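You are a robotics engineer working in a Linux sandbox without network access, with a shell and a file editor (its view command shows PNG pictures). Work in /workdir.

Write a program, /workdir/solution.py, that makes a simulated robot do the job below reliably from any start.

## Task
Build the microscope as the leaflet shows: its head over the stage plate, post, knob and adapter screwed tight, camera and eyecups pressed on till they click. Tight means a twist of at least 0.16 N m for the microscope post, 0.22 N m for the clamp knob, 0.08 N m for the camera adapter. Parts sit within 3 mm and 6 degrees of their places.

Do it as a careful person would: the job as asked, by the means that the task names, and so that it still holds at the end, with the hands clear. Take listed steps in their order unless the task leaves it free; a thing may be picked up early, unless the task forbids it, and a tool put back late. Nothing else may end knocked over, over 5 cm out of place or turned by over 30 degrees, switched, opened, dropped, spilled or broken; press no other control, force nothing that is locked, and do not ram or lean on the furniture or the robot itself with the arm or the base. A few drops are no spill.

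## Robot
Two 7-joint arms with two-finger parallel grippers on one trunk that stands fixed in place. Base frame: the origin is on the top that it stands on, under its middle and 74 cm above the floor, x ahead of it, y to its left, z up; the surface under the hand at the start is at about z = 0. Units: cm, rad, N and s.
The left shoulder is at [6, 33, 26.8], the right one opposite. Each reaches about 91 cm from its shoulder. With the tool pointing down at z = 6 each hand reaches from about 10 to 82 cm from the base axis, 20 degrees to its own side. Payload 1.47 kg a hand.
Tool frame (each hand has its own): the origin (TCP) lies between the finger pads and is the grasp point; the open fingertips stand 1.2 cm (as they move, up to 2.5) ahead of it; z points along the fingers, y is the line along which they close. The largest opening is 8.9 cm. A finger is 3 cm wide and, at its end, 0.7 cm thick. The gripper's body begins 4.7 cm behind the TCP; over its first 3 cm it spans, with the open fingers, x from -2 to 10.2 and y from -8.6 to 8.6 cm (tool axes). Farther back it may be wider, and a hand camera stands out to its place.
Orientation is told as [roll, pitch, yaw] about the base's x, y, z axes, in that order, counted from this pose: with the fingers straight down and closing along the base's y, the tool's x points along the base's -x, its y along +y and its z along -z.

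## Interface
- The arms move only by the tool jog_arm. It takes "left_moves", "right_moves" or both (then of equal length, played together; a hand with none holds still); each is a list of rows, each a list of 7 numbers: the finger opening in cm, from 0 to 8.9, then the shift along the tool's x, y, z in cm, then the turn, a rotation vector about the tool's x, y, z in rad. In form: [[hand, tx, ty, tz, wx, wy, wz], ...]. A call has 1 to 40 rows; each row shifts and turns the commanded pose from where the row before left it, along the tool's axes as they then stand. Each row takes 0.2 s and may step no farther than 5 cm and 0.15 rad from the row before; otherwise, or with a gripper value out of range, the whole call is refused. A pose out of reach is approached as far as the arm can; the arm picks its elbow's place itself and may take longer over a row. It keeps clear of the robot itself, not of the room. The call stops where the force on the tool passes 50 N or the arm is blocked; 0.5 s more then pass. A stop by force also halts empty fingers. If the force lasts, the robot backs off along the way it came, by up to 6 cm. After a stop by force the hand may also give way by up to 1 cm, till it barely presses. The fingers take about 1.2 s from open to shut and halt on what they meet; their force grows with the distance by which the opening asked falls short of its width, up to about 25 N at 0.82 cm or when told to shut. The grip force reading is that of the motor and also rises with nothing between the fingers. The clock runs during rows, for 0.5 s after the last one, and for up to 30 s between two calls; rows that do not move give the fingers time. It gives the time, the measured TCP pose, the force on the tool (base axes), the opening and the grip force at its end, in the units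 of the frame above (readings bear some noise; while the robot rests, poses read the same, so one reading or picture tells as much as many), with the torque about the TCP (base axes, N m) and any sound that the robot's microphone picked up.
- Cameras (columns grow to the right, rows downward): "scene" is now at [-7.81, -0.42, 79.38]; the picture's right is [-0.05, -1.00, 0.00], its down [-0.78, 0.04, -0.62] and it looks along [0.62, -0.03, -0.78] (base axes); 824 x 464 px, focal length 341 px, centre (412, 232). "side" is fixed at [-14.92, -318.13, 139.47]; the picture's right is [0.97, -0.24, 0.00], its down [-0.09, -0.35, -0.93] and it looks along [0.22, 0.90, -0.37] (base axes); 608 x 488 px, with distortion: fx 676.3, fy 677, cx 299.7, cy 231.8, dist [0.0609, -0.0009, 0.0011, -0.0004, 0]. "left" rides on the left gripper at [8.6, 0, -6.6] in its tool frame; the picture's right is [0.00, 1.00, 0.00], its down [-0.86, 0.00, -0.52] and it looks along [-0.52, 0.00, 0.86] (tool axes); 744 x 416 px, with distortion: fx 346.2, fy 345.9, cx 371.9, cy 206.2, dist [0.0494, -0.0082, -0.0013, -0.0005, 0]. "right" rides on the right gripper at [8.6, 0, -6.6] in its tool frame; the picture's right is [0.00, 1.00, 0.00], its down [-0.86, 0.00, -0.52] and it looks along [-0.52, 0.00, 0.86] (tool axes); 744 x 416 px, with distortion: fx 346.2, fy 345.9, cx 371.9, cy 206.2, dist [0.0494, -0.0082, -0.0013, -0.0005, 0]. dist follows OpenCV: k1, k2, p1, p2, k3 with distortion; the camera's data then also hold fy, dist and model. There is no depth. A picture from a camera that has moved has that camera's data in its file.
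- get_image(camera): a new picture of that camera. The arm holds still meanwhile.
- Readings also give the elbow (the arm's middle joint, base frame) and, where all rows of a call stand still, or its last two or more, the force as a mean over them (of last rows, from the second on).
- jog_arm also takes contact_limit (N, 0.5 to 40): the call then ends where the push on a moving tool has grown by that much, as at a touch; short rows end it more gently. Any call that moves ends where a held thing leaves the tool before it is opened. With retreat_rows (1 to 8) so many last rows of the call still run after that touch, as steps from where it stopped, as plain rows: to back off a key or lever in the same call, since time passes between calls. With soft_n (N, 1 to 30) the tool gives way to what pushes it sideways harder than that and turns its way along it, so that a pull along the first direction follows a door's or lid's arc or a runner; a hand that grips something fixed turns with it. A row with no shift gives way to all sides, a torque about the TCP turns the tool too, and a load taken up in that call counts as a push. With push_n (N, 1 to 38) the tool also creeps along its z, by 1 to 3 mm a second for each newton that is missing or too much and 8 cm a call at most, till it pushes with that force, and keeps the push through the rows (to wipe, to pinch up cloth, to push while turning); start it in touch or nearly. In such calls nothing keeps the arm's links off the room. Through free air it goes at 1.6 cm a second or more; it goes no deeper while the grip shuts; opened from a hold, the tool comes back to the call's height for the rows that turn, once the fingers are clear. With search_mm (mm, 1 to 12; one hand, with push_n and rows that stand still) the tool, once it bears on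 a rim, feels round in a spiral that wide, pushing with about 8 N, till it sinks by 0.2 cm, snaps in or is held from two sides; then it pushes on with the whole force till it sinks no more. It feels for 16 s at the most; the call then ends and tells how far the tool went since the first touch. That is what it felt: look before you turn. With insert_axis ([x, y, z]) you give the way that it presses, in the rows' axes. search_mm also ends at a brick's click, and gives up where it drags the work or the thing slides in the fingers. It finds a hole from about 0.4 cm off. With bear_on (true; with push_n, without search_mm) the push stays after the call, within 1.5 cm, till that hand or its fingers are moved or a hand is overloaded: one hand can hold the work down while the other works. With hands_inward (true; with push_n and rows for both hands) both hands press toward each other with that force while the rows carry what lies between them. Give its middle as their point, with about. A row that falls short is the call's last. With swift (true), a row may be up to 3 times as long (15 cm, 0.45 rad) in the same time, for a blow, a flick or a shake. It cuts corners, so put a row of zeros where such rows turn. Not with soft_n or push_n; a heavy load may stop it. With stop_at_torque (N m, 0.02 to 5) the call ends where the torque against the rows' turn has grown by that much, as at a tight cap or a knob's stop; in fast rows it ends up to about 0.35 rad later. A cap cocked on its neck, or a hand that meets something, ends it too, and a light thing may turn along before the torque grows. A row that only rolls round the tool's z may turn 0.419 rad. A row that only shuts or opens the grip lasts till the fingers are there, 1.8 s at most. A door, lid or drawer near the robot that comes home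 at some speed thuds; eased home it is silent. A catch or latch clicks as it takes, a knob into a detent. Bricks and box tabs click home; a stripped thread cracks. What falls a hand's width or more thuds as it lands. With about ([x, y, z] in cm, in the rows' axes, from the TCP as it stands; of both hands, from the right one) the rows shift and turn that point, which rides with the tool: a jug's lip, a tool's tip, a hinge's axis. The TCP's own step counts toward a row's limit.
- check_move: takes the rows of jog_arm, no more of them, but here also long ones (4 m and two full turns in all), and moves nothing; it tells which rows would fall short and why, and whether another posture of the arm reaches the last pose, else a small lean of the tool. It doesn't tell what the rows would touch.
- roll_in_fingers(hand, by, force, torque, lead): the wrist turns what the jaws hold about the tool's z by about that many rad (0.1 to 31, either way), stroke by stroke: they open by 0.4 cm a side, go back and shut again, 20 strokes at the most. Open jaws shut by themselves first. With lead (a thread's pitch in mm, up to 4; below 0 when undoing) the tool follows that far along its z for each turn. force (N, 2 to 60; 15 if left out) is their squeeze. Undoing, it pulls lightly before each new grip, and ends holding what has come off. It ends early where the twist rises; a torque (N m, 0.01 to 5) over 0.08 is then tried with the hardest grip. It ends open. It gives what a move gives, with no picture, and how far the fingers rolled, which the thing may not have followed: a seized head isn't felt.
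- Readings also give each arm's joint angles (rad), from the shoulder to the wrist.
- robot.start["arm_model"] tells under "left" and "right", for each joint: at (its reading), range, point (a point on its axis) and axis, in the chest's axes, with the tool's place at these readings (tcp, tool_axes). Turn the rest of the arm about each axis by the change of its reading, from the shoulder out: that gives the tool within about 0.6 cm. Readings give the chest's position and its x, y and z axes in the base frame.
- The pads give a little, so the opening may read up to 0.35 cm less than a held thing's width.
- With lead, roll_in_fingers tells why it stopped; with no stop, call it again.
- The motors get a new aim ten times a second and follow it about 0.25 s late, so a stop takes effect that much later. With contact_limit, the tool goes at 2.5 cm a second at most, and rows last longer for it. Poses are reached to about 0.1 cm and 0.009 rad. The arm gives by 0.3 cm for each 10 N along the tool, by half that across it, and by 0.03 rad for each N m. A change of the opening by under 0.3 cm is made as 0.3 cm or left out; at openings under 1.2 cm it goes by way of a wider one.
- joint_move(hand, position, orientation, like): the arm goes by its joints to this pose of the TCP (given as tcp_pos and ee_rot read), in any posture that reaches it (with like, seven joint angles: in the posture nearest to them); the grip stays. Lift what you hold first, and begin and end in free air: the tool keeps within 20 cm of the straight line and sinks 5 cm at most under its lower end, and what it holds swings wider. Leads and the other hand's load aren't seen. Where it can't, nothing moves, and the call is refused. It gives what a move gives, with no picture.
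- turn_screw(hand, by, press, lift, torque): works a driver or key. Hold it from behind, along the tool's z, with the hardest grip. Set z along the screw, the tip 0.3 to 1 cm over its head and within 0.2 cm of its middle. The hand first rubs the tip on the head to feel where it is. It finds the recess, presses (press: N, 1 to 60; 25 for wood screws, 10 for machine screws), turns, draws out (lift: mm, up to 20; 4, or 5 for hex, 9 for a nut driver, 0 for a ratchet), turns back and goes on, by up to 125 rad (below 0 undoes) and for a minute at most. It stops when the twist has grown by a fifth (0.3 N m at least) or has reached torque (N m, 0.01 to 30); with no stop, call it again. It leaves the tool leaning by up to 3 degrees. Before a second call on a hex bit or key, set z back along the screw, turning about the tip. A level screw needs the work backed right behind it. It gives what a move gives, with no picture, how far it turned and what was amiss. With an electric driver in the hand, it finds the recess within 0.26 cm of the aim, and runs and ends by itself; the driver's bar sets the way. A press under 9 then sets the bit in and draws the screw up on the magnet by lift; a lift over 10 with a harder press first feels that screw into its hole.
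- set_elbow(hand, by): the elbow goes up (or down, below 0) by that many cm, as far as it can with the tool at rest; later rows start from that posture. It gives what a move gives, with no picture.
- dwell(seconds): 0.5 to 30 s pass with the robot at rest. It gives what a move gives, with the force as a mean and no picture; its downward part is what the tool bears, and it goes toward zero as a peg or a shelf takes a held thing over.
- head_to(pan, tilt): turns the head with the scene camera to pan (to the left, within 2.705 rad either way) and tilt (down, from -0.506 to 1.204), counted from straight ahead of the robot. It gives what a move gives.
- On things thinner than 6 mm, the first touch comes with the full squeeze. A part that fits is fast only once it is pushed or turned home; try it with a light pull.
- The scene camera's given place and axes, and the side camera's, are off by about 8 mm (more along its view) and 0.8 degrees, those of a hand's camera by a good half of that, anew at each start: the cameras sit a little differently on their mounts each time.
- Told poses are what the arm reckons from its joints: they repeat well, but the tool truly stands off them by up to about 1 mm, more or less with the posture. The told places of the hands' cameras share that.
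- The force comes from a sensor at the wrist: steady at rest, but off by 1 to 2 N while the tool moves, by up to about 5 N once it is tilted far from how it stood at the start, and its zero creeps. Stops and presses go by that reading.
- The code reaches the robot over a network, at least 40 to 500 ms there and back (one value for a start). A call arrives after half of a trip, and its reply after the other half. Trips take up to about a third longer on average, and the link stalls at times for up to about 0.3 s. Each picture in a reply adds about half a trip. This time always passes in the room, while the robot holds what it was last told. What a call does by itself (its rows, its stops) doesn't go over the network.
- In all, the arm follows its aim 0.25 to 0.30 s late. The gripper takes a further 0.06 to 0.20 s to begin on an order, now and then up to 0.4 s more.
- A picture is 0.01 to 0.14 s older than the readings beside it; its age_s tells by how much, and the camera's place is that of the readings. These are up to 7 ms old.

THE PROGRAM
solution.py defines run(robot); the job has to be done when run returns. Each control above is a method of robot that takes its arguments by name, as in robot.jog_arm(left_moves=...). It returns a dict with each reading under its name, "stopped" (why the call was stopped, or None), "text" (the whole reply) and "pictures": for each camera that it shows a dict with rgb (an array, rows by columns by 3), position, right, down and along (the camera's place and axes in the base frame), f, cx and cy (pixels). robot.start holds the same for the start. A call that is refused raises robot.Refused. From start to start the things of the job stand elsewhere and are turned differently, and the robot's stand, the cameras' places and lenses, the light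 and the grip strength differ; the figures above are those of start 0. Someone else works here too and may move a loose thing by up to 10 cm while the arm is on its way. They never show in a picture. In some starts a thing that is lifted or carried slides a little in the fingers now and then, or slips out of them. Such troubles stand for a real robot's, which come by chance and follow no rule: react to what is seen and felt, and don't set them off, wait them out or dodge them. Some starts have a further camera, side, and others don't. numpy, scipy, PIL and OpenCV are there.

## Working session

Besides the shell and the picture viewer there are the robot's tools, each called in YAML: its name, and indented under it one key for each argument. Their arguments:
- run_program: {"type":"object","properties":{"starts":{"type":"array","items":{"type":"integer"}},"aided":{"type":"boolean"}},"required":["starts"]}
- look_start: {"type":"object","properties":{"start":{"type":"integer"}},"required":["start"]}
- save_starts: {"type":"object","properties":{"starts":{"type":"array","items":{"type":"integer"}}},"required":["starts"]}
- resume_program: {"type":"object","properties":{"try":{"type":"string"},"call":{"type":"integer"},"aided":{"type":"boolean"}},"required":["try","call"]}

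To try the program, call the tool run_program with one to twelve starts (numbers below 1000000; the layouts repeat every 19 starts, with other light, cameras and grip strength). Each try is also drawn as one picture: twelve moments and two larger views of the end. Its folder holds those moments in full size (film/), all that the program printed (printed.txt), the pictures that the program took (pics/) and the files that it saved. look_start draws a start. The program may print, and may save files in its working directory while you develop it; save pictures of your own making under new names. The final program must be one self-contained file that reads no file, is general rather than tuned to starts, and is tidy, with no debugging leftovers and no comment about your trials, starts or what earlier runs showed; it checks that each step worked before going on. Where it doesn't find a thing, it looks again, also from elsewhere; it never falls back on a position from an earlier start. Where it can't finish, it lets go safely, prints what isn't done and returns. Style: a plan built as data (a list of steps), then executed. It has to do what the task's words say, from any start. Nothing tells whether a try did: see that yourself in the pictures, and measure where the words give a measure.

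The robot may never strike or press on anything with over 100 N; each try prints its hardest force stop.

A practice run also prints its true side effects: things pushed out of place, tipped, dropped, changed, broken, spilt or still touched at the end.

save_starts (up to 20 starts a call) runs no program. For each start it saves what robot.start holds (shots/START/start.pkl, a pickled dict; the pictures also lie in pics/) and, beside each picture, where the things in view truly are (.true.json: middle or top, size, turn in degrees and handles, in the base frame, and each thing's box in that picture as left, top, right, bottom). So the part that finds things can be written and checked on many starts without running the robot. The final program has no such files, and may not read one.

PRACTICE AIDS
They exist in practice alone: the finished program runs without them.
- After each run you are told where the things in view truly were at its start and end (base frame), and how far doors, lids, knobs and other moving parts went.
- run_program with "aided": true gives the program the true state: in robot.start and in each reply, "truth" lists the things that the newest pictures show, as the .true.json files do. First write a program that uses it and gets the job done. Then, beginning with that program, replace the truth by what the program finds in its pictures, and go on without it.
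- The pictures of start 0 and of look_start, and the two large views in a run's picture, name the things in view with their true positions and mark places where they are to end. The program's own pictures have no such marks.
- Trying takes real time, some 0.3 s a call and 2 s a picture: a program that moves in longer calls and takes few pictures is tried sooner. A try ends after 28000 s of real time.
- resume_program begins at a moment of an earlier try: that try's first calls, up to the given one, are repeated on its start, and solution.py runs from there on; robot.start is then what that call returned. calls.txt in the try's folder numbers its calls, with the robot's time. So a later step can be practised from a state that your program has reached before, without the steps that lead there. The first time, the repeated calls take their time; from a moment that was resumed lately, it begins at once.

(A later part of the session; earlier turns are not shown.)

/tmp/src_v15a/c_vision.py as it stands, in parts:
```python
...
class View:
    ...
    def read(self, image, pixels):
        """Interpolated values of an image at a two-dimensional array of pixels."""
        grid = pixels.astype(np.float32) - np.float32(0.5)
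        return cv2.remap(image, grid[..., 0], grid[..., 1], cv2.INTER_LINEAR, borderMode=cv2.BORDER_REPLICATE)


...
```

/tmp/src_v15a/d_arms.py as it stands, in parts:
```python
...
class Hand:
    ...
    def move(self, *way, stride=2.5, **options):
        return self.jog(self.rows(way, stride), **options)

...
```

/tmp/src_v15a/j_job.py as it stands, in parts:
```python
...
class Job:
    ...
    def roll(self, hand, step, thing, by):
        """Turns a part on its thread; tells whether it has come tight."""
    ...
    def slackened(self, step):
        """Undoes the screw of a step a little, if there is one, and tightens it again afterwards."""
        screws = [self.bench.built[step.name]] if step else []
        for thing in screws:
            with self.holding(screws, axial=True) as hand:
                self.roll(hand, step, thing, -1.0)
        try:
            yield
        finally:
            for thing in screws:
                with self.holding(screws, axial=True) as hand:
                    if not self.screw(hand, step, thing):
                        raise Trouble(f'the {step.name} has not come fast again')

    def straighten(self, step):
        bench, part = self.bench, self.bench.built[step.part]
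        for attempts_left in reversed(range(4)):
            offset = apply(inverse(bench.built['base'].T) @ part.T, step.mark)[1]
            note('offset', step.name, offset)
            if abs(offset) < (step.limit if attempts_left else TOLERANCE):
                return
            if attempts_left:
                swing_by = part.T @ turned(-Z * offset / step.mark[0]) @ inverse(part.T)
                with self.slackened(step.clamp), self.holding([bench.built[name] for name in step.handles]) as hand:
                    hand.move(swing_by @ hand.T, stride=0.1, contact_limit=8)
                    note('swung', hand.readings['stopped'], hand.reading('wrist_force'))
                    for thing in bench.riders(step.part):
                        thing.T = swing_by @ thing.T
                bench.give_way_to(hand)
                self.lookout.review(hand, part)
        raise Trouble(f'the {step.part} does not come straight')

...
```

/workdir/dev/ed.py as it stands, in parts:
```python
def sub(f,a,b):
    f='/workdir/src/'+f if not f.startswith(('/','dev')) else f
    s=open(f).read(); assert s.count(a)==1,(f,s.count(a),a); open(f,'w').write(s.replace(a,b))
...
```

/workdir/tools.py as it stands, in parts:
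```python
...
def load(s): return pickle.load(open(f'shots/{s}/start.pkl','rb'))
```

View /workdir/runs/057_start154/film.png

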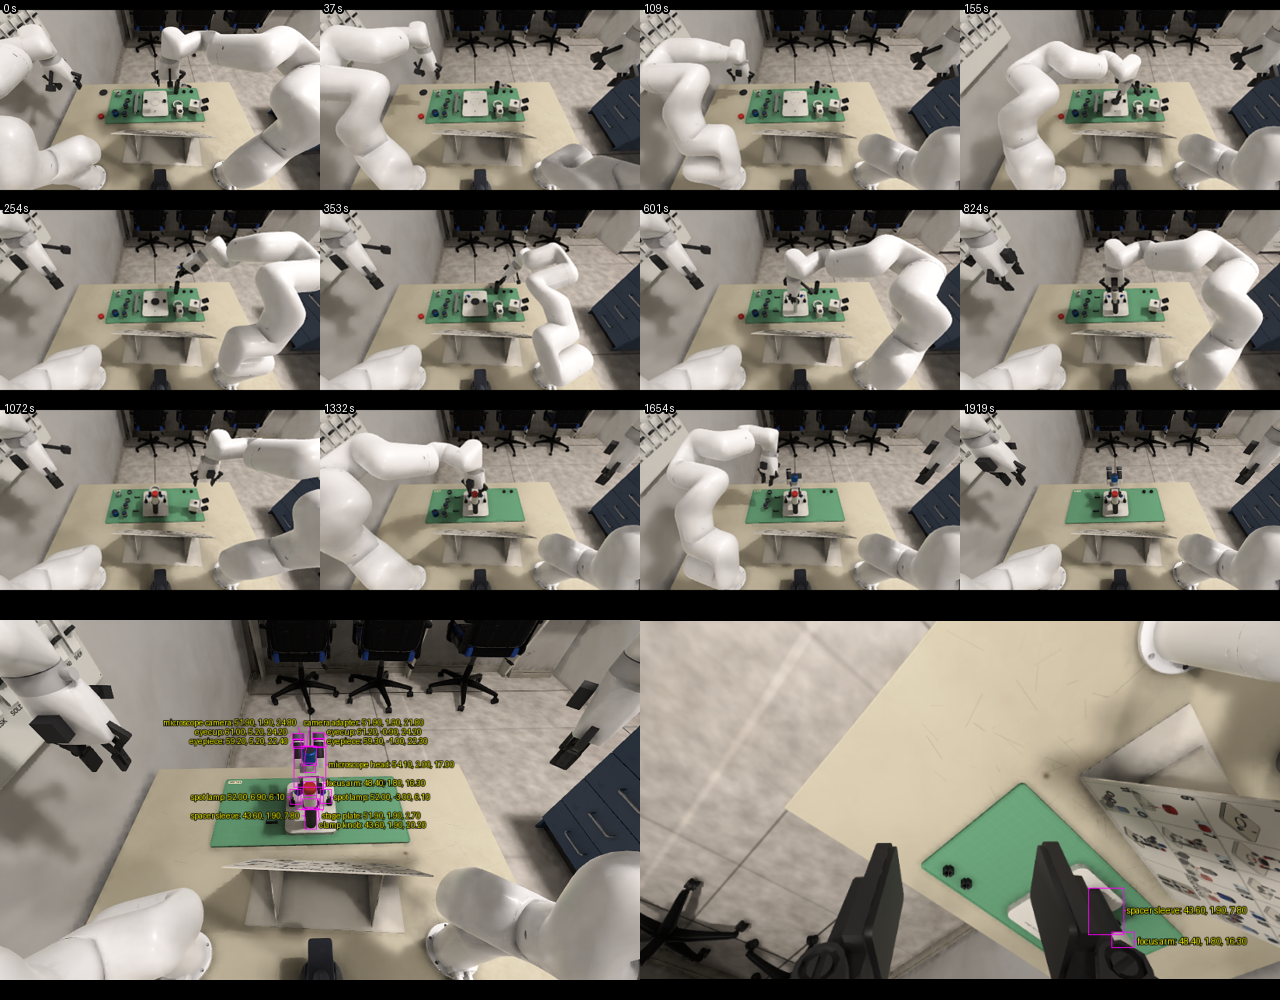

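```bash
cd /workdir && cat dev/t71.py | head -30; python3 dev/t71.py 057_154 0 104 'camera adapter' | cut -c1-220 | awk 'NR<70'
```

```text
import pickle,numpy as np,sys,glob
np.set_printoptions(precision=1,suppress=True,linewidth=200)
a=sys.argv[1].split('_'); d=glob.glob(f'/workdir/runs/{int(a[0]):03d}_start'+a[1])[0]
log=pickle.load(open(d+'/log.pkl','rb')); name=sys.argv[4]
for i in range(int(sys.argv[2]),int(sys.argv[3])):
    n,k,r=log[i]
    if not isinstance(r,dict): print(i,n,'refused'); continue
    t=[(x['centre'],x.get('tilt')) for x in r.get('truth',[]) if name in x['name']]
    if 't' not in r: print(i,n,t); continue
    print(i,n,k.get('hand') or [x[:-6] for x in k if 'moves' in x],'t',r['t'],'L',np.array(r['left_tcp_pos']),r['left_grip_width'],'R',np.array(r['right_tcp_pos']),r['right_grip_width'],t,r.get('heard') or '')
0 start [] t 1266.8 L [49.8 -2.5 32.5] 4.77 R [ 33.  -49.9  42. ] 7.16 [([52.0, 1.4, 21.8], 0)] 
1 jog_arm ['left'] t 1268.5 L [49.8 -2.5 32.5] 4.77 R [ 33.  -49.9  42. ] 7.16 [([52.0, 1.4, 21.8], 0)] 
2 joint_move left t 1270.7 L [46.8 -0.5 31. ] 4.77 R [ 33.  -49.9  42. ] 7.16 [([52.0, 1.4, 21.8], 0)] 
3 joint_move left t 1272.8 L [43.6  2.1 29.1] 4.77 R [ 33.  -49.9  42. ] 7.16 [([52.0, 1.4, 21.8], 0)] 
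4 get_image [([52.0, 1.4, 21.8], 0)]
5 jog_arm ['left'] t 1275.4 L [43.6  1.9 25.4] 4.77 R [ 33.  -49.9  42. ] 7.16 [([52.0, 1.4, 21.8], 0)] 
6 jog_arm ['left'] t 1277.5 L [43.6  2.  22. ] 4.77 R [ 33.  -49.9  42. ] 7.16 [([52.0, 1.4, 21.8], 0)] 
7 jog_arm ['left'] t 1279.1 L [43.6  1.9 22.1] 3.56 R [ 33.  -49.9  42. ] 7.16 [([52.0, 1.4, 21.8], 0)] 
8 roll_in_fingers left t 1286.7 L [43.6  1.8 22.1] 5.36 R [ 33.  -49.9  42. ] 7.16 [([52.0, 1.4, 21.8], 0)] 
9 jog_arm ['left'] t 1287.9 L [43.6  1.8 22.1] 4.96 R [ 33.  -49.9  42. ] 7.16 [([52.0, 1.4, 21.8], 0)] 
10 jog_arm ['left'] t 1289.9 L [43.6  1.9 29.1] 4.96 R [ 33.  -49.9  42. ] 7.16 [([52.0, 1.4, 21.8], 0)] 
11 jog_arm ['left'] t 1291.5 L [43.6  1.9 29.1] 4.96 R [ 33.  -49.9  42. ] 7.16 [([52.0, 1.4, 21.8], 0)] 
12 joint_move left t 1292.8 L [43.6  1.9 37.1] 4.96 R [ 33.  -49.9  42. ] 7.16 [([52.0, 1.4, 21.8], 0)] 
13 joint_move left t 1295.1 L [52.   1.4 29.9] 4.96 R [ 33.  -49.9  42. ] 7.16 [([52.0, 1.4, 21.8], 0)] 
14 get_image [([52.0, 1.4, 21.8], 0)]
15 jog_arm ['left'] t 1297.8 L [51.9  1.4 26.4] 4.96 R [ 33.  -49.9  42. ] 7.16 [([52.0, 1.4, 21.8], 0)] 
16 jog_arm ['left'] t 1300.2 L [52.   1.4 22.8] 4.96 R [ 33.  -49.9  42. ] 7.16 [([52.0, 1.4, 21.8], 0)] 
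17 jog_arm ['left'] t 1301.8 L [52.   1.4 22.8] 3.35 R [ 33.  -49.9  42. ] 7.16 [([52.0, 1.4, 21.8], 0)] 
18 jog_arm ['left'] t 1304.0 L [51.9  1.6 22.8] 3.35 R [ 33.  -49.9  42. ] 7.16 [([52.0, 1.6, 21.8], 1)] 
19 jog_arm ['left'] t 1305.7 L [51.9  1.6 22.8] 4.77 R [ 33.  -49.9  42. ] 7.16 [([52.0, 1.5, 21.8], 0)] 
20 jog_arm ['left'] t 1307.7 L [51.9  1.8 29.8] 4.77 R [ 33.  -49.9  42. ] 7.16 [([52.0, 1.5, 21.8], 0)] 
21 jog_arm ['left'] t 1309.8 L [52.   1.8 29.8] 5.08 R [ 33.  -49.9  42. ] 7.16 [([52.0, 1.5, 21.8], 0)] 
22 joint_move left t 1311.1 L [43.6  2.  37.1] 5.08 R [ 33.  -49.9  42. ] 7.16 [([52.0, 1.5, 21.8], 0)] 
23 joint_move left t 1312.3 L [43.7  2.  29.1] 5.08 R [ 33.  -49.9  42. ] 7.16 [([52.0, 1.5, 21.8], 0)] 
24 get_image [([52.0, 1.5, 21.8], 0)]
25 jog_arm ['left'] t 1314.9 L [43.6  1.9 25.4] 5.08 R [ 33.  -49.9  42. ] 7.16 [([52.0, 1.5, 21.8], 0)] 
26 jog_arm ['left'] t 1317.1 L [43.6  1.9 22. ] 5.08 R [ 33.  -49.9  42. ] 7.16 [([52.0, 1.5, 21.8], 0)] 
27 jog_arm ['left'] t 1318.7 L [43.6  1.9 22.1] 3.56 R [ 33.  -49.9  42. ] 7.16 [([52.0, 1.5, 21.8], 0)] 
28 roll_in_fingers left t 1332.1 L [43.6  1.9 22. ] 5.36 R [ 33.  -49.9  42. ] 7.16 [([51.9, 1.5, 21.8], 0)] 
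29 jog_arm ['left'] t 1333.3 L [43.6  1.9 22. ] 4.96 R [ 33.  -49.9  42. ] 7.16 [([51.9, 1.5, 21.8], 0)] 
30 jog_arm ['left'] t 1335.3 L [43.6  1.9 29.1] 4.96 R [ 33.  -49.9  42. ] 7.16 [([51.9, 1.5, 21.8], 0)] 
31 joint_move left t 1337.6 L [46.1  4.6 30.6] 4.96 R [ 33.  -49.9  42. ] 7.16 [([51.9, 1.5, 21.8], 0)] 
32 joint_move left t 1339.6 L [48.5  7.6 32. ] 4.96 R [ 33.  -49.9  42. ] 7.16 [([51.9, 1.5, 21.8], 0)] 
33 get_image [([51.9, 1.5, 21.8], 0)]
34 joint_move left t 1342.9 L [48.9  2.1 32.3] 4.96 R [ 33.  -49.9  42. ] 7.16 [([51.9, 1.5, 21.8], 0)] 
35 joint_move left t 1345.5 L [48.5 -3.4 32.1] 4.96 R [ 33.  -49.9  42. ] 7.16 [([51.9, 1.5, 21.8], 0)] 
36 get_image [([51.9, 1.5, 21.8], 0)]
37 joint_move left t 1349.8 L [43.7  2.1 29. ] 4.96 R [ 33.  -49.9  42. ] 7.16 [([51.9, 1.5, 21.8], 0)] 
38 get_image [([51.9, 1.5, 21.8], 0)]
39 jog_arm ['left'] t 1352.4 L [43.6  1.9 25.5] 4.96 R [ 33.  -49.9  42. ] 7.16 [([51.9, 1.5, 21.8], 0)] 
40 jog_arm ['left'] t 1354.8 L [43.6  1.9 22. ] 4.96 R [ 33.  -49.9  42. ] 7.16 [([51.9, 1.5, 21.8], 0)] 
41 jog_arm ['left'] t 1356.4 L [43.6  1.9 22. ] 3.6 R [ 33.  -49.9  42. ] 7.16 [([51.9, 1.5, 21.8], 0)] 
42 roll_in_fingers left t 1363.4 L [43.6  1.8 22. ] 5.39 R [ 33.  -49.9  42. ] 7.16 [([52.0, 1.5, 21.8], 0)] 
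43 jog_arm ['left'] t 1364.6 L [43.6  1.8 22. ] 4.99 R [ 33.  -49.9  42. ] 7.16 [([52.0, 1.5, 21.8], 0)] 
44 jog_arm ['left'] t 1366.6 L [43.6  1.8 29.1] 4.99 R [ 33.  -49.9  42. ] 7.16 [([52.0, 1.5, 21.8], 0)] 
45 jog_arm ['left'] t 1368.7 L [43.6  1.8 29. ] 4.68 R [ 33.  -49.9  42. ] 7.16 [([52.0, 1.5, 21.8], 0)] 
46 joint_move left t 1370.1 L [43.6  1.9 37. ] 4.71 R [ 33.  -49.9  42. ] 7.16 [([52.0, 1.5, 21.8], 0)] 
47 joint_move left t 1372.4 L [52.   1.4 29.9] 4.71 R [ 33.  -49.9  42. ] 7.16 [([52.0, 1.5, 21.8], 0)] 
48 get_image [([52.0, 1.5, 21.8], 0)]
49 jog_arm ['left'] t 1375.0 L [52.   1.5 26.3] 4.68 R [ 33.  -49.9  42. ] 7.16 [([52.0, 1.5, 21.8], 0)] 
50 jog_arm ['left'] t 1377.2 L [51.9  1.5 22.9] 4.68 R [ 33.  -49.9  42. ] 7.16 [([52.0, 1.5, 21.8], 0)] 
51 jog_arm ['left'] t 1378.8 L [51.9  1.5 22.9] 3.35 R [ 33.  -49.9  42. ] 7.16 [([52.0, 1.5, 21.8], 0)] 
52 jog_arm ['left'] t 1380.9 L [52.   1.8 22.9] 3.35 R [ 33.  -49.9  42. ] 7.16 [([52.0, 1.8, 21.8], 0)] 
53 jog_arm ['left'] t 1382.3 L [52.   2.  22.9] 4.77 R [ 33.  -49.9  42. ] 7.16 [([52.0, 1.8, 21.8], 0)] 
54 jog_arm ['left'] t 1384.3 L [52.   2.1 29.9] 4.77 R [ 33.  -49.9  42. ] 7.16 [([52.0, 1.8, 21.8], 0)] 
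55 jog_arm ['left'] t 1386.3 L [52.   2.1 29.9] 5.05 R [ 33.  -49.9  42. ] 7.16 [([52.0, 1.8, 21.8], 0)] 
56 joint_move left t 1387.7 L [43.6  2.1 37. ] 5.05 R [ 33.  -49.9  42. ] 7.16 [([52.0, 1.8, 21.8], 0)] 
57 joint_move left t 1389.0 L [43.7  2.1 29.1] 5.05 R [ 33.  -49.9  42. ] 7.16 [([52.0, 1.8, 21.8], 0)] 
58 get_image [([52.0, 1.8, 21.8], 0)]
59 jog_arm ['left'] t 1391.6 L [43.7  1.9 25.4] 5.05 R [ 33.  -49.9  42. ] 7.16 [([52.0, 1.8, 21.8], 0)] 
60 jog_arm ['left'] t 1393.8 L [43.6  1.9 22. ] 5.05 R [ 33.  -49.9  42. ] 7.16 [([52.0, 1.8, 21.8], 0)] 
61 jog_arm ['left'] t 1395.3 L [43.7  1.9 22.1] 3.53 R [ 33.  -49.9  42. ] 7.16 [([52.0, 1.8, 21.8], 0)] 
62 roll_in_fingers left t 1411.3 L [43.7  1.9 22. ] 5.27 R [ 33.  -49.9  42. ] 7.16 [([52.0, 1.8, 21.8], 0)] 
63 jog_arm ['left'] t 1412.9 L [43.7  1.9 22. ] 4.87 R [ 33.  -49.9  42. ] 7.16 [([52.0, 1.8, 21.8], 0)] 
64 jog_arm ['left'] t 1414.8 L [43.7  1.9 29.1] 4.93 R [ 33.  -49.9  42. ] 7.16 [([52.0, 1.8, 21.8], 0)] 
65 joint_move left t 1417.8 L [48.5 -3.4 32. ] 4.87 R [ 33.  -49.9  42. ] 7.16 [([52.0, 1.8, 21.8], 0)] 
66 get_image [([52.0, 1.8, 21.8], 0)]
67 joint_move left t 1421.0 L [48.9  2.1 32.3] 4.93 R [ 33.  -49.9  42. ] 7.16 [([52.0, 1.8, 21.8], 0)] 
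68 joint_move left t 1423.7 L [48.5  7.5 32.1] 4.93 R [ 33.  -49.9  42. ] 7.16 [([52.0, 1.8, 21.8], 0)] 
```

```bash
cd /workdir && python3 - <<'E'
import pickle
log=pickle.load(open('runs/057_start154/log.pkl','rb'))
print([x for x in log[0][2]['truth'] if 'knob' in x['name']])
last=None
for i,(n,k,r) in enumerate(log[:104]):
    if not isinstance(r,dict): continue
    d={x['name']:(x.get('turn'),x['centre']) for x in r.get('truth',[]) if x['name'] in('microscope post','clamp knob','focus arm','spacer sleeve','microscope head','microscope base')}
    if d!=last: print(i,n,k.get('by',''),d)
    last=d
for i in (8,28,42,62): print(log[i][2]['text'][-900:],'\n')
E
```

```text
[{'name': 'clamp knob', 'centre': [43.6, 1.9, 20.2], 'size': [3.6, 3.6, 1.9], 'yaw': 170.0, 'tilt': 0, 'foot_top_z': [19.3, 21.2]}]
0 start  {'spacer sleeve': (None, [43.7, 1.9, 7.8]), 'focus arm': (None, [48.5, 1.6, 16.3]), 'microscope head': (None, [54.2, 1.2, 17.0]), 'microscope post': (None, [43.6, 1.9, 11.4]), 'clamp knob': (None, [43.6, 1.9, 20.2]), 'microscope base': (None, [51.4, 1.9, 2.2])}
18 jog_arm  {'spacer sleeve': (None, [43.7, 1.9, 7.8]), 'focus arm': (None, [48.5, 1.6, 16.3]), 'microscope head': (None, [54.2, 1.4, 17.0]), 'microscope post': (None, [43.6, 1.9, 11.4]), 'clamp knob': (None, [43.6, 1.9, 20.2]), 'microscope base': (None, [51.4, 1.9, 2.2])}
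42 roll_in_fingers -1.0 {'spacer sleeve': (None, [43.7, 1.9, 7.8]), 'focus arm': (None, [48.5, 1.6, 16.3]), 'microscope head': (None, [54.2, 1.4, 17.0]), 'microscope post': (None, [43.6, 1.9, 11.4]), 'clamp knob': (None, [43.6, 1.9, 20.3]), 'microscope base': (None, [51.4, 1.9, 2.2])}
52 jog_arm  {'spacer sleeve': (None, [43.7, 1.9, 7.8]), 'focus arm': (None, [48.5, 1.8, 16.3]), 'microscope head': (None, [54.2, 1.9, 17.0]), 'microscope post': (None, [43.6, 1.9, 11.4]), 'clamp knob': (None, [43.6, 1.9, 20.3]), 'microscope base': (None, [51.4, 1.9, 2.2])}
62 roll_in_fingers 31 {'spacer sleeve': (None, [43.7, 1.9, 7.8]), 'focus arm': (None, [48.5, 1.8, 16.3]), 'microscope head': (None, [54.2, 1.8, 17.0]), 'microscope post': (None, [43.6, 1.9, 11.4]), 'clamp knob': (None, [43.6, 1.9, 20.2]), 'microscope base': (None, [51.4, 1.9, 2.2])}
84 jog_arm  {'spacer sleeve': (None, [43.7, 1.9, 7.8]), 'focus arm': (None, [48.5, 1.8, 16.3]), 'microscope head': (None, [54.2, 1.8, 17.0]), 'microscope post': (None, [43.6, 1.9, 11.4]), 'clamp knob': (None, [43.6, 1.9, 20.3]), 'microscope base': (None, [51.4, 1.9, 2.2])}
85 jog_arm  {'spacer sleeve': (None, [43.7, 1.9, 7.8]), 'focus arm': (None, [48.5, 1.8, 16.3]), 'microscope head': (None, [54.2, 2.0, 17.0]), 'microscope post': (None, [43.6, 1.9, 11.4]), 'clamp knob': (None, [43.6, 1.9, 20.3]), 'microscope base': (None, [51.4, 1.9, 2.2])}
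86 jog_arm  {'spacer sleeve': (None, [43.7, 1.9, 7.8]), 'focus arm': (None, [48.5, 1.8, 16.3]), 'microscope head': (None, [54.2, 2.0, 17.0]), 'microscope post': (None, [43.6, 1.9, 11.4]), 'clamp knob': (None, [43.6, 1.9, 20.2]), 'microscope base': (None, [51.4, 1.9, 2.2])}
103 joint_move  {'spacer sleeve': (None, [43.7, 1.9, 7.8]), 'focus arm': (None, [48.5, 1.8, 16.3]), 'microscope head': (None, [54.2, 2.0, 17.0]), 'microscope post': (None, [43.6, 1.9, 11.4]), 'clamp knob': (None, [43.6, 1.9, 20.2])}
t: 1286.7
left_tcp_pos: [43.63, 1.84, 22.09]
left_ee_rot: [0.002, 0.007, -2.15]
left_wrist_force: [-0.4, -0.1, 0.2]
left_mean force: [-0.38, -0.32, 0.16]
left_wrist_torque: [0.01, -0.07, 0.0]
left_grip_width: 5.36
left_gripper_force: 0.1
left_joint angles: [0.731, 0.07, -0.037, 1.981, -0.005, 1.091, 1.688]
left_elbow: [11.52, 28.3, 55.71]
right_tcp_pos: [33.02, -49.91, 42.02]
right_ee_rot: [0.004, 0.002, 0.784]
right_wrist_force: [-0.3, 0.1, 0.1]
right_mean force: [-0.3, 0.06, 0.07]
right_wrist_torque: [-0.03, -0.06, 0.03]
right_grip_width: 7.16
right_gripper_force: 0.0
right_joint angles: [-0.564, -0.478, 0.003, 1.939, 0.002, 1.684, 1.798]
right_elbow: [-1.52, -28.28, 55.21]
chest position: [0.01, 0.01, 26.79]
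chest axes: [[1.0, 0.0, 0.0], [0.0, 1.0, 0.0], [0.0, 0.0, 1.0]]
head pan, tilt: [-0.042, 0.904]
fingers rolled: -0.995
strokes: 1 

t_tcp_pos: [43.63, 1.85, 22.04]
left_ee_rot: [-0.004, -0.002, 2.693]
left_wrist_force: [-0.1, -0.4, 0.0]
left_mean force: [-0.21, -0.28, 0.19]
left_wrist_torque: [0.05, -0.03, 0.0]
left_grip_width: 5.36
left_gripper_force: 0.1
left_joint angles: [0.604, 0.073, 0.093, 1.977, -0.01, 1.096, 0.251]
left_elbow: [11.8, 28.41, 55.59]
right_tcp_pos: [33.02, -49.92, 42.02]
right_ee_rot: [0.004, 0.002, 0.784]
right_wrist_force: [-0.4, -0.1, -0.1]
right_mean force: [-0.42, 0.03, 0.0]
right_wrist_torque: [-0.01, -0.06, 0.02]
right_grip_width: 7.16
right_gripper_force: 0.1
right_joint angles: [-0.564, -0.478, 0.003, 1.939, 0.002, 1.684, 1.798]
right_elbow: [-1.52, -28.28, 55.21]
chest position: [0.01, 0.01, 26.79]
chest axes: [[1.0, 0.0, 0.0], [0.0, 1.0, 0.0], [0.0, 0.0, 1.0]]
head pan, tilt: [-0.042, 0.904]
fingers rolled: 0.175
strokes: 2
stopped: the twist at the wrist rose to the torque asked for 

t: 1363.4
left_tcp_pos: [43.62, 1.84, 22.0]
left_ee_rot: [-0.002, -0.002, -2.142]
left_wrist_force: [-0.5, -0.1, -0.1]
left_mean force: [-0.64, -0.26, 0.03]
left_wrist_torque: [0.01, -0.09, 0.01]
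left_grip_width: 5.39
left_gripper_force: 0.1
left_joint angles: [0.733, 0.072, -0.042, 1.979, 0.005, 1.091, 1.688]
left_elbow: [11.6, 28.3, 55.69]
right_tcp_pos: [33.02, -49.92, 42.02]
right_ee_rot: [0.004, 0.002, 0.784]
right_wrist_force: [-0.3, -0.1, -0.1]
right_mean force: [-0.32, -0.06, -0.04]
right_wrist_torque: [-0.01, -0.04, 0.02]
right_grip_width: 7.16
right_gripper_force: 0.0
right_joint angles: [-0.564, -0.478, 0.003, 1.939, 0.002, 1.684, 1.798]
right_elbow: [-1.52, -28.28, 55.21]
chest position: [0.01, 0.01, 26.79]
chest axes: [[1.0, 0.0, 0.0], [0.0, 1.0, 0.0], [0.0, 0.0, 1.0]]
head pan, tilt: [-0.042, 0.904]
fingers rolled: -0.995
strokes: 1 

.3
left_tcp_pos: [43.66, 1.87, 22.04]
left_ee_rot: [0.002, 0.0, 3.113]
left_wrist_force: [-0.7, -0.2, 0.1]
left_mean force: [-0.65, -0.31, 0.13]
left_wrist_torque: [0.03, -0.1, 0.0]
left_grip_width: 5.27
left_gripper_force: 0.1
left_joint angles: [0.6, 0.07, 0.093, 1.981, -0.007, 1.089, 0.667]
left_elbow: [11.69, 28.51, 55.72]
right_tcp_pos: [33.02, -49.92, 42.02]
right_ee_rot: [0.004, 0.002, 0.784]
right_wrist_force: [-0.3, 0.1, 0.2]
right_mean force: [-0.35, 0.19, -0.01]
right_wrist_torque: [-0.03, -0.05, 0.02]
right_grip_width: 7.16
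right_gripper_force: 0.0
right_joint angles: [-0.564, -0.478, 0.003, 1.939, 0.002, 1.684, 1.798]
right_elbow: [-1.52, -28.28, 55.21]
chest position: [0.01, 0.01, 26.79]
chest axes: [[1.0, 0.0, 0.0], [0.0, 1.0, 0.0], [0.0, 0.0, 1.0]]
head pan, tilt: [-0.042, 0.904]
fingers rolled: 0.803
strokes: 2
stopped: the twist at the wrist rose to the torque asked for 
```

```bash
cd /workdir && python3 - <<'E'
import pickle,glob
log=pickle.load(open('runs/057_start154/log.pkl','rb'))
last=None
for i,(n,k,r) in enumerate(log[:104]):
    if not isinstance(r,dict): continue
    d={x['name'][-6:]:(x.get('yaw')) for x in r.get('truth',[]) if x['name'] in('microscope post','clamp knob','focus arm','spacer sleeve','microscope head','camera adapter')}
    if d!=last: print(i,n,k.get('by',''),r.get('fingers rolled',''),d)
    last=d
print()
# all slackenings in aided runs
for f in sorted(glob.glob('runs/0[3-5]*/log.pkl')):
    try: log=pickle.load(open(f,'rb'))
    except Exception: continue
    if 'truth' not in log[0][2]: continue
    prev={}
    for i,(n,k,r) in enumerate(log):
        if not isinstance(r,dict): continue
        d={x['name'][-4:]:(x.get('yaw')) for x in r.get('truth',[]) if x['name'] in('microscope post','clamp knob','focus arm')}
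        if n=='roll_in_fingers' and k['by']==-1.0: print(f[5:18],i,prev,'->',d, r.get('stopped'))
        if d: prev=d
E
```

```text
0 start   {'sleeve': 136.0, 'us arm': 87.0, 'e head': 85.0, 'e post': -139.0, 'p knob': 170.0, 'dapter': 2.0}
8 roll_in_fingers -1.0 -0.995 {'sleeve': 136.0, 'us arm': 87.0, 'e head': 85.0, 'e post': -139.0, 'p knob': -133.0, 'dapter': 2.0}
17 jog_arm   {'sleeve': 136.0, 'us arm': 87.0, 'e head': 86.0, 'e post': -139.0, 'p knob': -133.0, 'dapter': 2.0}
18 jog_arm   {'sleeve': 136.0, 'us arm': 87.0, 'e head': 88.0, 'e post': -139.0, 'p knob': -133.0, 'dapter': 5.0}
28 roll_in_fingers 31 0.175 {'sleeve': 136.0, 'us arm': 87.0, 'e head': 88.0, 'e post': -139.0, 'p knob': -160.0, 'dapter': 5.0}
42 roll_in_fingers -1.0 -0.995 {'sleeve': 136.0, 'us arm': 87.0, 'e head': 88.0, 'e post': -139.0, 'p knob': -103.0, 'dapter': 5.0}
52 jog_arm   {'sleeve': 136.0, 'us arm': 89.0, 'e head': 92.0, 'e post': -139.0, 'p knob': -102.0, 'dapter': 9.0}
53 jog_arm   {'sleeve': 136.0, 'us arm': 89.0, 'e head': 92.0, 'e post': -139.0, 'p knob': -101.0, 'dapter': 8.0}
62 roll_in_fingers 31 0.803 {'sleeve': 136.0, 'us arm': 89.0, 'e head': 92.0, 'e post': -139.0, 'p knob': -163.0, 'dapter': 8.0}
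75 roll_in_fingers -1.0 -0.995 {'sleeve': 136.0, 'us arm': 89.0, 'e head': 92.0, 'e post': -139.0, 'p knob': -105.0, 'dapter': 8.0}
84 jog_arm   {'sleeve': 136.0, 'us arm': 89.0, 'e head': 92.0, 'e post': -139.0, 'p knob': -105.0, 'dapter': 9.0}
85 jog_arm   {'sleeve': 136.0, 'us arm': 90.0, 'e head': 93.0, 'e post': -139.0, 'p knob': -105.0, 'dapter': 10.0}
95 roll_in_fingers 31 0.803 {'sleeve': 136.0, 'us arm': 90.0, 'e head': 93.0, 'e post': -139.0, 'p knob': -167.0, 'dapter': 10.0}

031_start72/l 318 {' arm': 89.0, 'post': 149.0, 'knob': 133.0} -> {' arm': 89.0, 'post': 149.0, 'knob': -171.0} None
031_start74/l 402 {' arm': 93.0, 'post': 87.0, 'knob': 23.0} -> {' arm': 93.0, 'post': 87.0, 'knob': 80.0} None
031_start78/l 369 {' arm': 89.0, 'post': -31.0, 'knob': -161.0} -> {' arm': 89.0, 'post': -31.0, 'knob': -104.0} None
032_start82/l 356 {' arm': 88.0, 'post': -136.0, 'knob': -33.0} -> {' arm': 88.0, 'post': -136.0, 'knob': 24.0} None
032_start83/l 386 {' arm': 88.0, 'post': 76.0, 'knob': 58.0} -> {' arm': 88.0, 'post': 76.0, 'knob': 93.0} None
039_start120/ 314 {' arm': 89.0, 'post': -105.0, 'knob': -98.0} -> {' arm': 89.0, 'post': -105.0, 'knob': -41.0} None
043_start130/ 369 {' arm': 87.0, 'post': -30.0, 'knob': 57.0} -> {' arm': 87.0, 'post': -30.0, 'knob': 95.0} None
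043_start133/ 366 {' arm': 89.0, 'post': -134.0, 'knob': -46.0} -> {' arm': 89.0, 'post': -134.0, 'knob': 11.0} None
044_start135/ 403 {' arm': 88.0, 'post': 92.0, 'knob': -168.0} -> {' arm': 88.0, 'post': 92.0, 'knob': -122.0} None
044_start136/ 382 {' arm': 89.0, 'post': 136.0, 'knob': -15.0} -> {' arm': 89.0, 'post': 136.0, 'knob': 42.0} None
044_start140/ 423 {' arm': 93.0, 'post': 175.0, 'knob': 89.0} -> {' arm': 93.0, 'post': 175.0, 'knob': 133.0} None
044_start141/ 389 {' arm': 89.0, 'post': -19.0, 'knob': 26.0} -> {' arm': 89.0, 'post': -19.0, 'knob': 83.0} None
051_start163/ 454 {' arm': 89.0, 'post': -122.0, 'knob': -132.0} -> {' arm': 89.0, 'post': -122.0, 'knob': -75.0} None
051_start168/ 391 {' arm': 89.0, 'post': -154.0, 'knob': 18.0} -> {' arm': 89.0, 'post': -154.0, 'knob': 58.0} None
052_start161/ 386 {' arm': 90.0, 'post': 78.0, 'knob': 86.0} -> {' arm': 90.0, 'post': 78.0, 'knob': 133.0} None
053_start138/ 443 {' arm': 87.0, 'post': 29.0, 'knob': 176.0} -> {' arm': 88.0, 'post': 29.0, 'knob': -127.0} None
053_start161/ 408 {' arm': 88.0, 'post': 30.0, 'knob': 87.0} -> {' arm': 88.0, 'post': 30.0, 'knob': 134.0} None
056_start165/ 424 {' arm': 87.0, 'post': 71.0, 'knob': 139.0} -> {' arm': 87.0, 'post': 71.0, 'knob': -164.0} None
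057_start154/ 8 {' arm': 87.0, 'post': -139.0, 'knob': 170.0} -> {' arm': 87.0, 'post': -139.0, 'knob': -133.0} None
057_start154/ 42 {' arm': 87.0, 'post': -139.0, 'knob': -160.0} -> {' arm': 87.0, 'post': -139.0, 'knob': -103.0} None
057_start154/ 75 {' arm': 89.0, 'post': -139.0, 'knob': -163.0} -> {' arm': 89.0, 'post': -139.0, 'knob': -105.0} None
```

```bash
cd /workdir && sed -n 105,296p src/d_arms.py
```

```text
                 for middle in np.linspace(a, b, 1 + math.ceil(1.3 * np.linalg.norm(b - a) / radius))]
        self.links, self.balls = np.array(balls)[:, 0].astype(int), np.array(balls)[:, 1:]

    def frames(self, joints):
        """How each link has moved from its pose at the start, for each row of joint angles."""
        turn = (np.atleast_2d(joints) - self.at)[..., None, None]
        own = np.tile(np.eye(4), (len(turn), 7, 1, 1))
        own[..., :3, :3] += np.sin(turn) * self.cross + (1 - np.cos(turn)) * (self.cross @ self.cross)
        own[..., :3, 3] = self.points - np.einsum('nkij,kj->nki', own[..., :3, :3], self.points)
        for k in range(1, 7):
            own[:, k] = own[:, k - 1] @ own[:, k]
        return own

    def tools(self, joints):
        return self.frames(joints)[:, 6] @ self.rest

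    def bulk(self, joints):
        frames = self.frames(joints)[:, self.links]
        return np.einsum('nmij,mj->nmi', frames[..., :3, :3], self.balls[:, :3]) + frames[..., :3, 3]

    def berth(self, joints):
        """Rods around the arm and its gripper in a posture, with room to spare."""
        frames = self.frames(joints)[0]
        rods = [rod('white', -30, 5, 13.0).moved(frames[6] @ self.rest)]
        for link, a, b, radius in self.stretches:
            beyond = unit(b - a) * (radius + 1)
            rods.append(rod('white', a - beyond, b + beyond, radius + 3.2).moved(frames[link]))
        return rods

    def solve(self, tools, seeds=None):
        """Joint angles with the elbow up for each tool pose, and whether they reach it."""
        if seeds is None:
            wrist = tools[:, :3, 3] - 22 * tools[:, :3, 2] - self.points[1]
            joints = np.tile([0, 0.3, 0, 1.6, 0, 1.2, 0], (len(tools), 1))
            joints[:, 0] = np.arctan2(wrist[:, 1], wrist[:, 0]) * np.sign(self.axes[0, 2])
            now = self.tools(joints)[:, :3, :3]
            twist = now.transpose(0, 2, 1) @ tools[:, :3, :3]
            roll = np.arctan2(twist[:, 1, 0] - twist[:, 0, 1], twist[:, 0, 0] + twist[:, 1, 1])
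            joints[:, 6] = roll * np.sign(self.axes[6] @ self.rest[:3, 2])
        else:
            joints = np.array(np.broadcast_to(seeds, (len(tools), 7)))
        error, busy = np.zeros(len(tools)), np.arange(len(tools))
        for _ in range(30):
            frames = self.frames(joints[busy])
            now = frames[:, 6] @ self.rest
            axes = np.einsum('nkij,kj->nki', frames[..., :3, :3], self.axes)
            points = np.einsum('nkij,kj->nki', frames[..., :3, :3], self.points) + frames[..., :3, 3]
            jacobian = np.concatenate([np.cross(axes, now[:, None, :3, 3] - points) / 20, axes], 2)
            jacobian[:, 2] = 0
            miss = np.c_[(tools[busy, :3, 3] - now[:, :3, 3]) / 20,
                         spin_vector(tools[busy, :3, :3] @ now[:, :3, :3].transpose(0, 2, 1))]
            normal = jacobian.transpose(0, 2, 1) @ jacobian + 1e-3 * np.eye(6)
            step = (jacobian @ np.linalg.solve(normal, miss[..., None]))[..., 0]
            joints[busy] += step / np.maximum(1, np.abs(step).max(1, keepdims=True) / 0.5)
            joints[busy, 3] = np.clip(joints[busy, 3], 0.55, 3.05)
            error[busy] = np.linalg.norm(miss, axis=1)
            busy = busy[error[busy] > 2e-4]
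            if not len(busy):
                break
        if seeds is None:
            joints[:, [4, 6]] = wrapped(joints[:, [4, 6]])
        within = ((joints > self.limits[:, 0] + 0.08) & (joints < self.limits[:, 1] - 0.08)).all(1)
        return joints, within & (error < 2e-3)


class Hand:
    """One arm's gripper and camera.

    `readings` is shared by both hands and holds the robot's latest reply; `bias` shifts what this arm reckons so that
    it agrees with the other arm; `berth` is the room that the arm takes up when it is parked.
    """

    def __init__(self, robot, side, readings):
        self.robot, self.side, self.readings = robot, side, readings
        self.arm = Arm(robot.start, side)
        self.outward = 1 if side == 'left' else -1
        self.mount, self.white = np.eye(4), np.full(3, 180.0)
        self.bias, self.correction = np.zeros(3), np.eye(4)
        self.opening, self.loose_opening = WIDE_OPEN, WIDE_OPEN
        self.load, self.grip, self.load_width, self.least_width = None, None, 0.0, 0.0
        self.sounds, self.berth = '', []

    def reading(self, name):
        return np.array(self.readings[f'{self.side}_{name}'], float)

    @property
    def joints(self):
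        return self.reading('joint angles')

    @property
    def width(self):
        return float(np.clip(self.reading('grip_width'), 0, WIDE_OPEN))

    @property
    def heard_click(self):
        return 'snap' in self.sounds or 'click' in self.sounds

    @property
    def told(self):
        return pose(self.reading('tcp_pos'), Rotation.from_euler('xyz', self.reading('ee_rot')).as_matrix() @ TOOL_DOWN)

    @property
    def T(self):
        """The tool's pose in the frame that this hand's camera measures in."""
        return self.correction @ self.told

    def call(self, control, **arguments):
        try:
            reply = getattr(self.robot, control)(**arguments)
        except self.robot.Refused as refusal:
            raise NoWay(f'{control} was refused: {refusal}') from refusal
        self.readings.update(reply)
        self.sounds += str(reply.get('heard', ''))
        return reply

    def check_load(self):
        """Shut fingers tell a loss by their width; with a gentle hold, the robot's word is needed."""
        gently_held_and_gone = self.opening > 0 and 'left the tool' in (self.readings['stopped'] or '')
        if self.load and (self.width < self.least_width or gently_held_and_gone):
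            raise Trouble(f'the {self.load.kind} has slipped')

    def look(self):
        picture = self.call('get_image', camera=self.side)['pictures'][self.side]
        view = View(picture, self.mount, self.white, self.bias)
        view.tool = view.told @ inverse(CAMERA_MOUNT)
        view.screens = [s.moved(view.tool) for s in finger_solids(self.width)]
        self.correction = view.tool @ inverse(self.told)
        return view

    def rows(self, way, stride=2.5, here=None):
        """The rows of jog_arm that take the tool straight through the poses of `way`."""
        rows, here = [], self.T if here is None else here
        for goal in way:
            distance, angle = gap(here, goal)
            count = max(1, math.ceil(max(distance / stride, angle / min(0.12, 0.1 * stride))))
            stops = [between(here, goal, k / count) for k in range(count + 1)]
            for a, b in zip(stops, stops[1:]):
                step = inverse(a) @ b
                rows.append([self.opening, *map(float, step[:3, 3]), *map(float, spin_vector(step[:3, :3]))])
            here = goal
        return rows

    def jog(self, rows, **options):
        """Plays rows; returns why they were stopped, or None."""
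        for first in range(0, len(rows), 40):
            stopped = self.call('jog_arm', **{f'{self.side}_moves': rows[first:first + 40]}, **options)['stopped']
            self.check_load()
            if stopped:
                return stopped
        return None

    def move(self, *way, stride=2.5, **options):
        return self.jog(self.rows(way, stride), **options)

    def still(self, count=1):
        return [[self.opening, 0, 0, 0, 0, 0, 0]] * count

    def press(self, direction, force, rows=3, **options):
        """Creeps along a direction of the base frame until the tool pushes with the force."""
        return self.jog(self.still(rows), push_n=force, insert_axis=(self.T[:3, :3].T @ direction).tolist(), **options)

    def ease(self, direction):
        """Takes a push back; until then the arm's aim lies deeper than the tool, which would bend its next move."""
        self.press(direction, 2, 7)

    def rub(self, force, radius):
        """Pushes down while the tool spirals out and in again, giving way to what holds it from the side."""
        way = [shifted(self.T, spin(Z * k * PI / 6) @ X * radius * math.sin(k * PI / 36)) for k in range(1, 37)]
        self.move(*way, push_n=force, insert_axis=(self.T[:3, :3].T @ -Z).tolist(), soft_n=2)

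    def set_opening(self, opening):
        if abs(opening - self.opening) > 0.05:
            self.opening = float(opening)
            self.jog(self.still())

    def swing_to(self, joints, splits=3):
        """Goes by the joints to a posture; a swing that is refused is made in two halves."""
        tool = self.arm.tools(joints)[0]
        angles = Rotation.from_matrix(tool[:3, :3] @ TOOL_DOWN).as_euler('xyz')
        self.correction = pose(self.bias)
        try:
            stopped = self.call('joint_move', hand=self.side, position=tool[:3, 3].tolist(),
                                orientation=angles.tolist(), like=[float(q) for q in joints])['stopped']
        except NoWay:
            if not splits:
                raise
            for posture in ((self.joints + joints) / 2, joints):
                self.swing_to(posture, splits - 1)
            return
        self.check_load()
        if stopped:
            raise Trouble(stopped)
```

```bash
cd /workdir && python3 - <<'E'
exec(open('/workdir/dev/ed.py').read())
sub('j_job.py',"self.roll(hand, step, thing, -1.0)","self.roll(hand, step, thing, -1.4)")
sub('j_job.py',"""                    hand.move(swing_by @ hand.T, stride=0.1, contact_limit=8)
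""","""                    goal = swing_by @ hand.T
                    if not hand.move(goal, stride=0.1, contact_limit=8):
                        hand.move(goal, stride=0.1, contact_limit=3)  # makes up for what the arm has given
""")
E
python3 dev/n.py 056_157 60 125 | cut -c1-200; python3 - <<'E'
import pickle
c=pickle.load(open('/workdir/runs/056_start157/check.pkl','rb'))
print({k:v['call'] for k,v in c.items()})
E
```

```text
[62] load stage plate [0.01 0.02 0.02] [ 0. -0.01 0. ] sight 0.02 0.63
[66] load stage plate [0. 0. 0.01] [ 0. -0. 0.] sight 0.04 0.69
[67] == stage plate hover t 160.70
[68] load stage plate [0.01 0.01 0.01] [ 0. -0. 0.] sight 0.05 0.54
[68] sight [-0.02 0.02 0.05] 0.51
   x 1
[71] press [-0. 0.02 0.1 ] [-1.9 1.1 4.5] 5.72
[72] rub [ 0.03 -0.21 0.25] [0.6 0.8 0.6] 5.72
[79] seated stage plate [0.1 0.11 0.17] [ 3.49 -1.8 -0. ] 0.40
[79] == left lamp t 182.40
[79] leg lamp 10.97 right 70 4.00 [51.97 -1.6 2.33] True
[87] leg lamp 11.13 right 70 4.00 [51.97 -1.6 2.33] True
[97] load lamp [-0.03 -0.04 -0.04] [-0.01 0.01 0.01] sight -0.17 0.57
[102] load lamp [-0.03 0.05 -0.03] [ 0.01 0. -0.01] sight -0.22 0.44
[103] == left lamp hover t 235.30
[104] load lamp [0.01 0.01 0.02] [ 0.01 -0.01 -0. ] sight -0.11 0.44
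[104] sight [-0.01 -0.14 -0.01] 0.35
[104] sight [-0.01 -0.15 -0.02] 0.35
[106] TROUBLE the lamp has slipped stopped in row 10 (right hand): the force on the tool changed by as much as was asked; the commanded pose now lies on the row's line, as far along as the tool got ['
[108] STOP jog_arm stopped in row 3 (right hand): the held thing left the tool; the commanded pose is now the measured one
[119] seek lamp [[-0.8 -0.6 0.04] / [54.59 -3.13 2.93]] 0.14
{'stage plate': 45, 'stage plate hover': 67, 'left lamp': 79, 'left lamp hover': 661}
```

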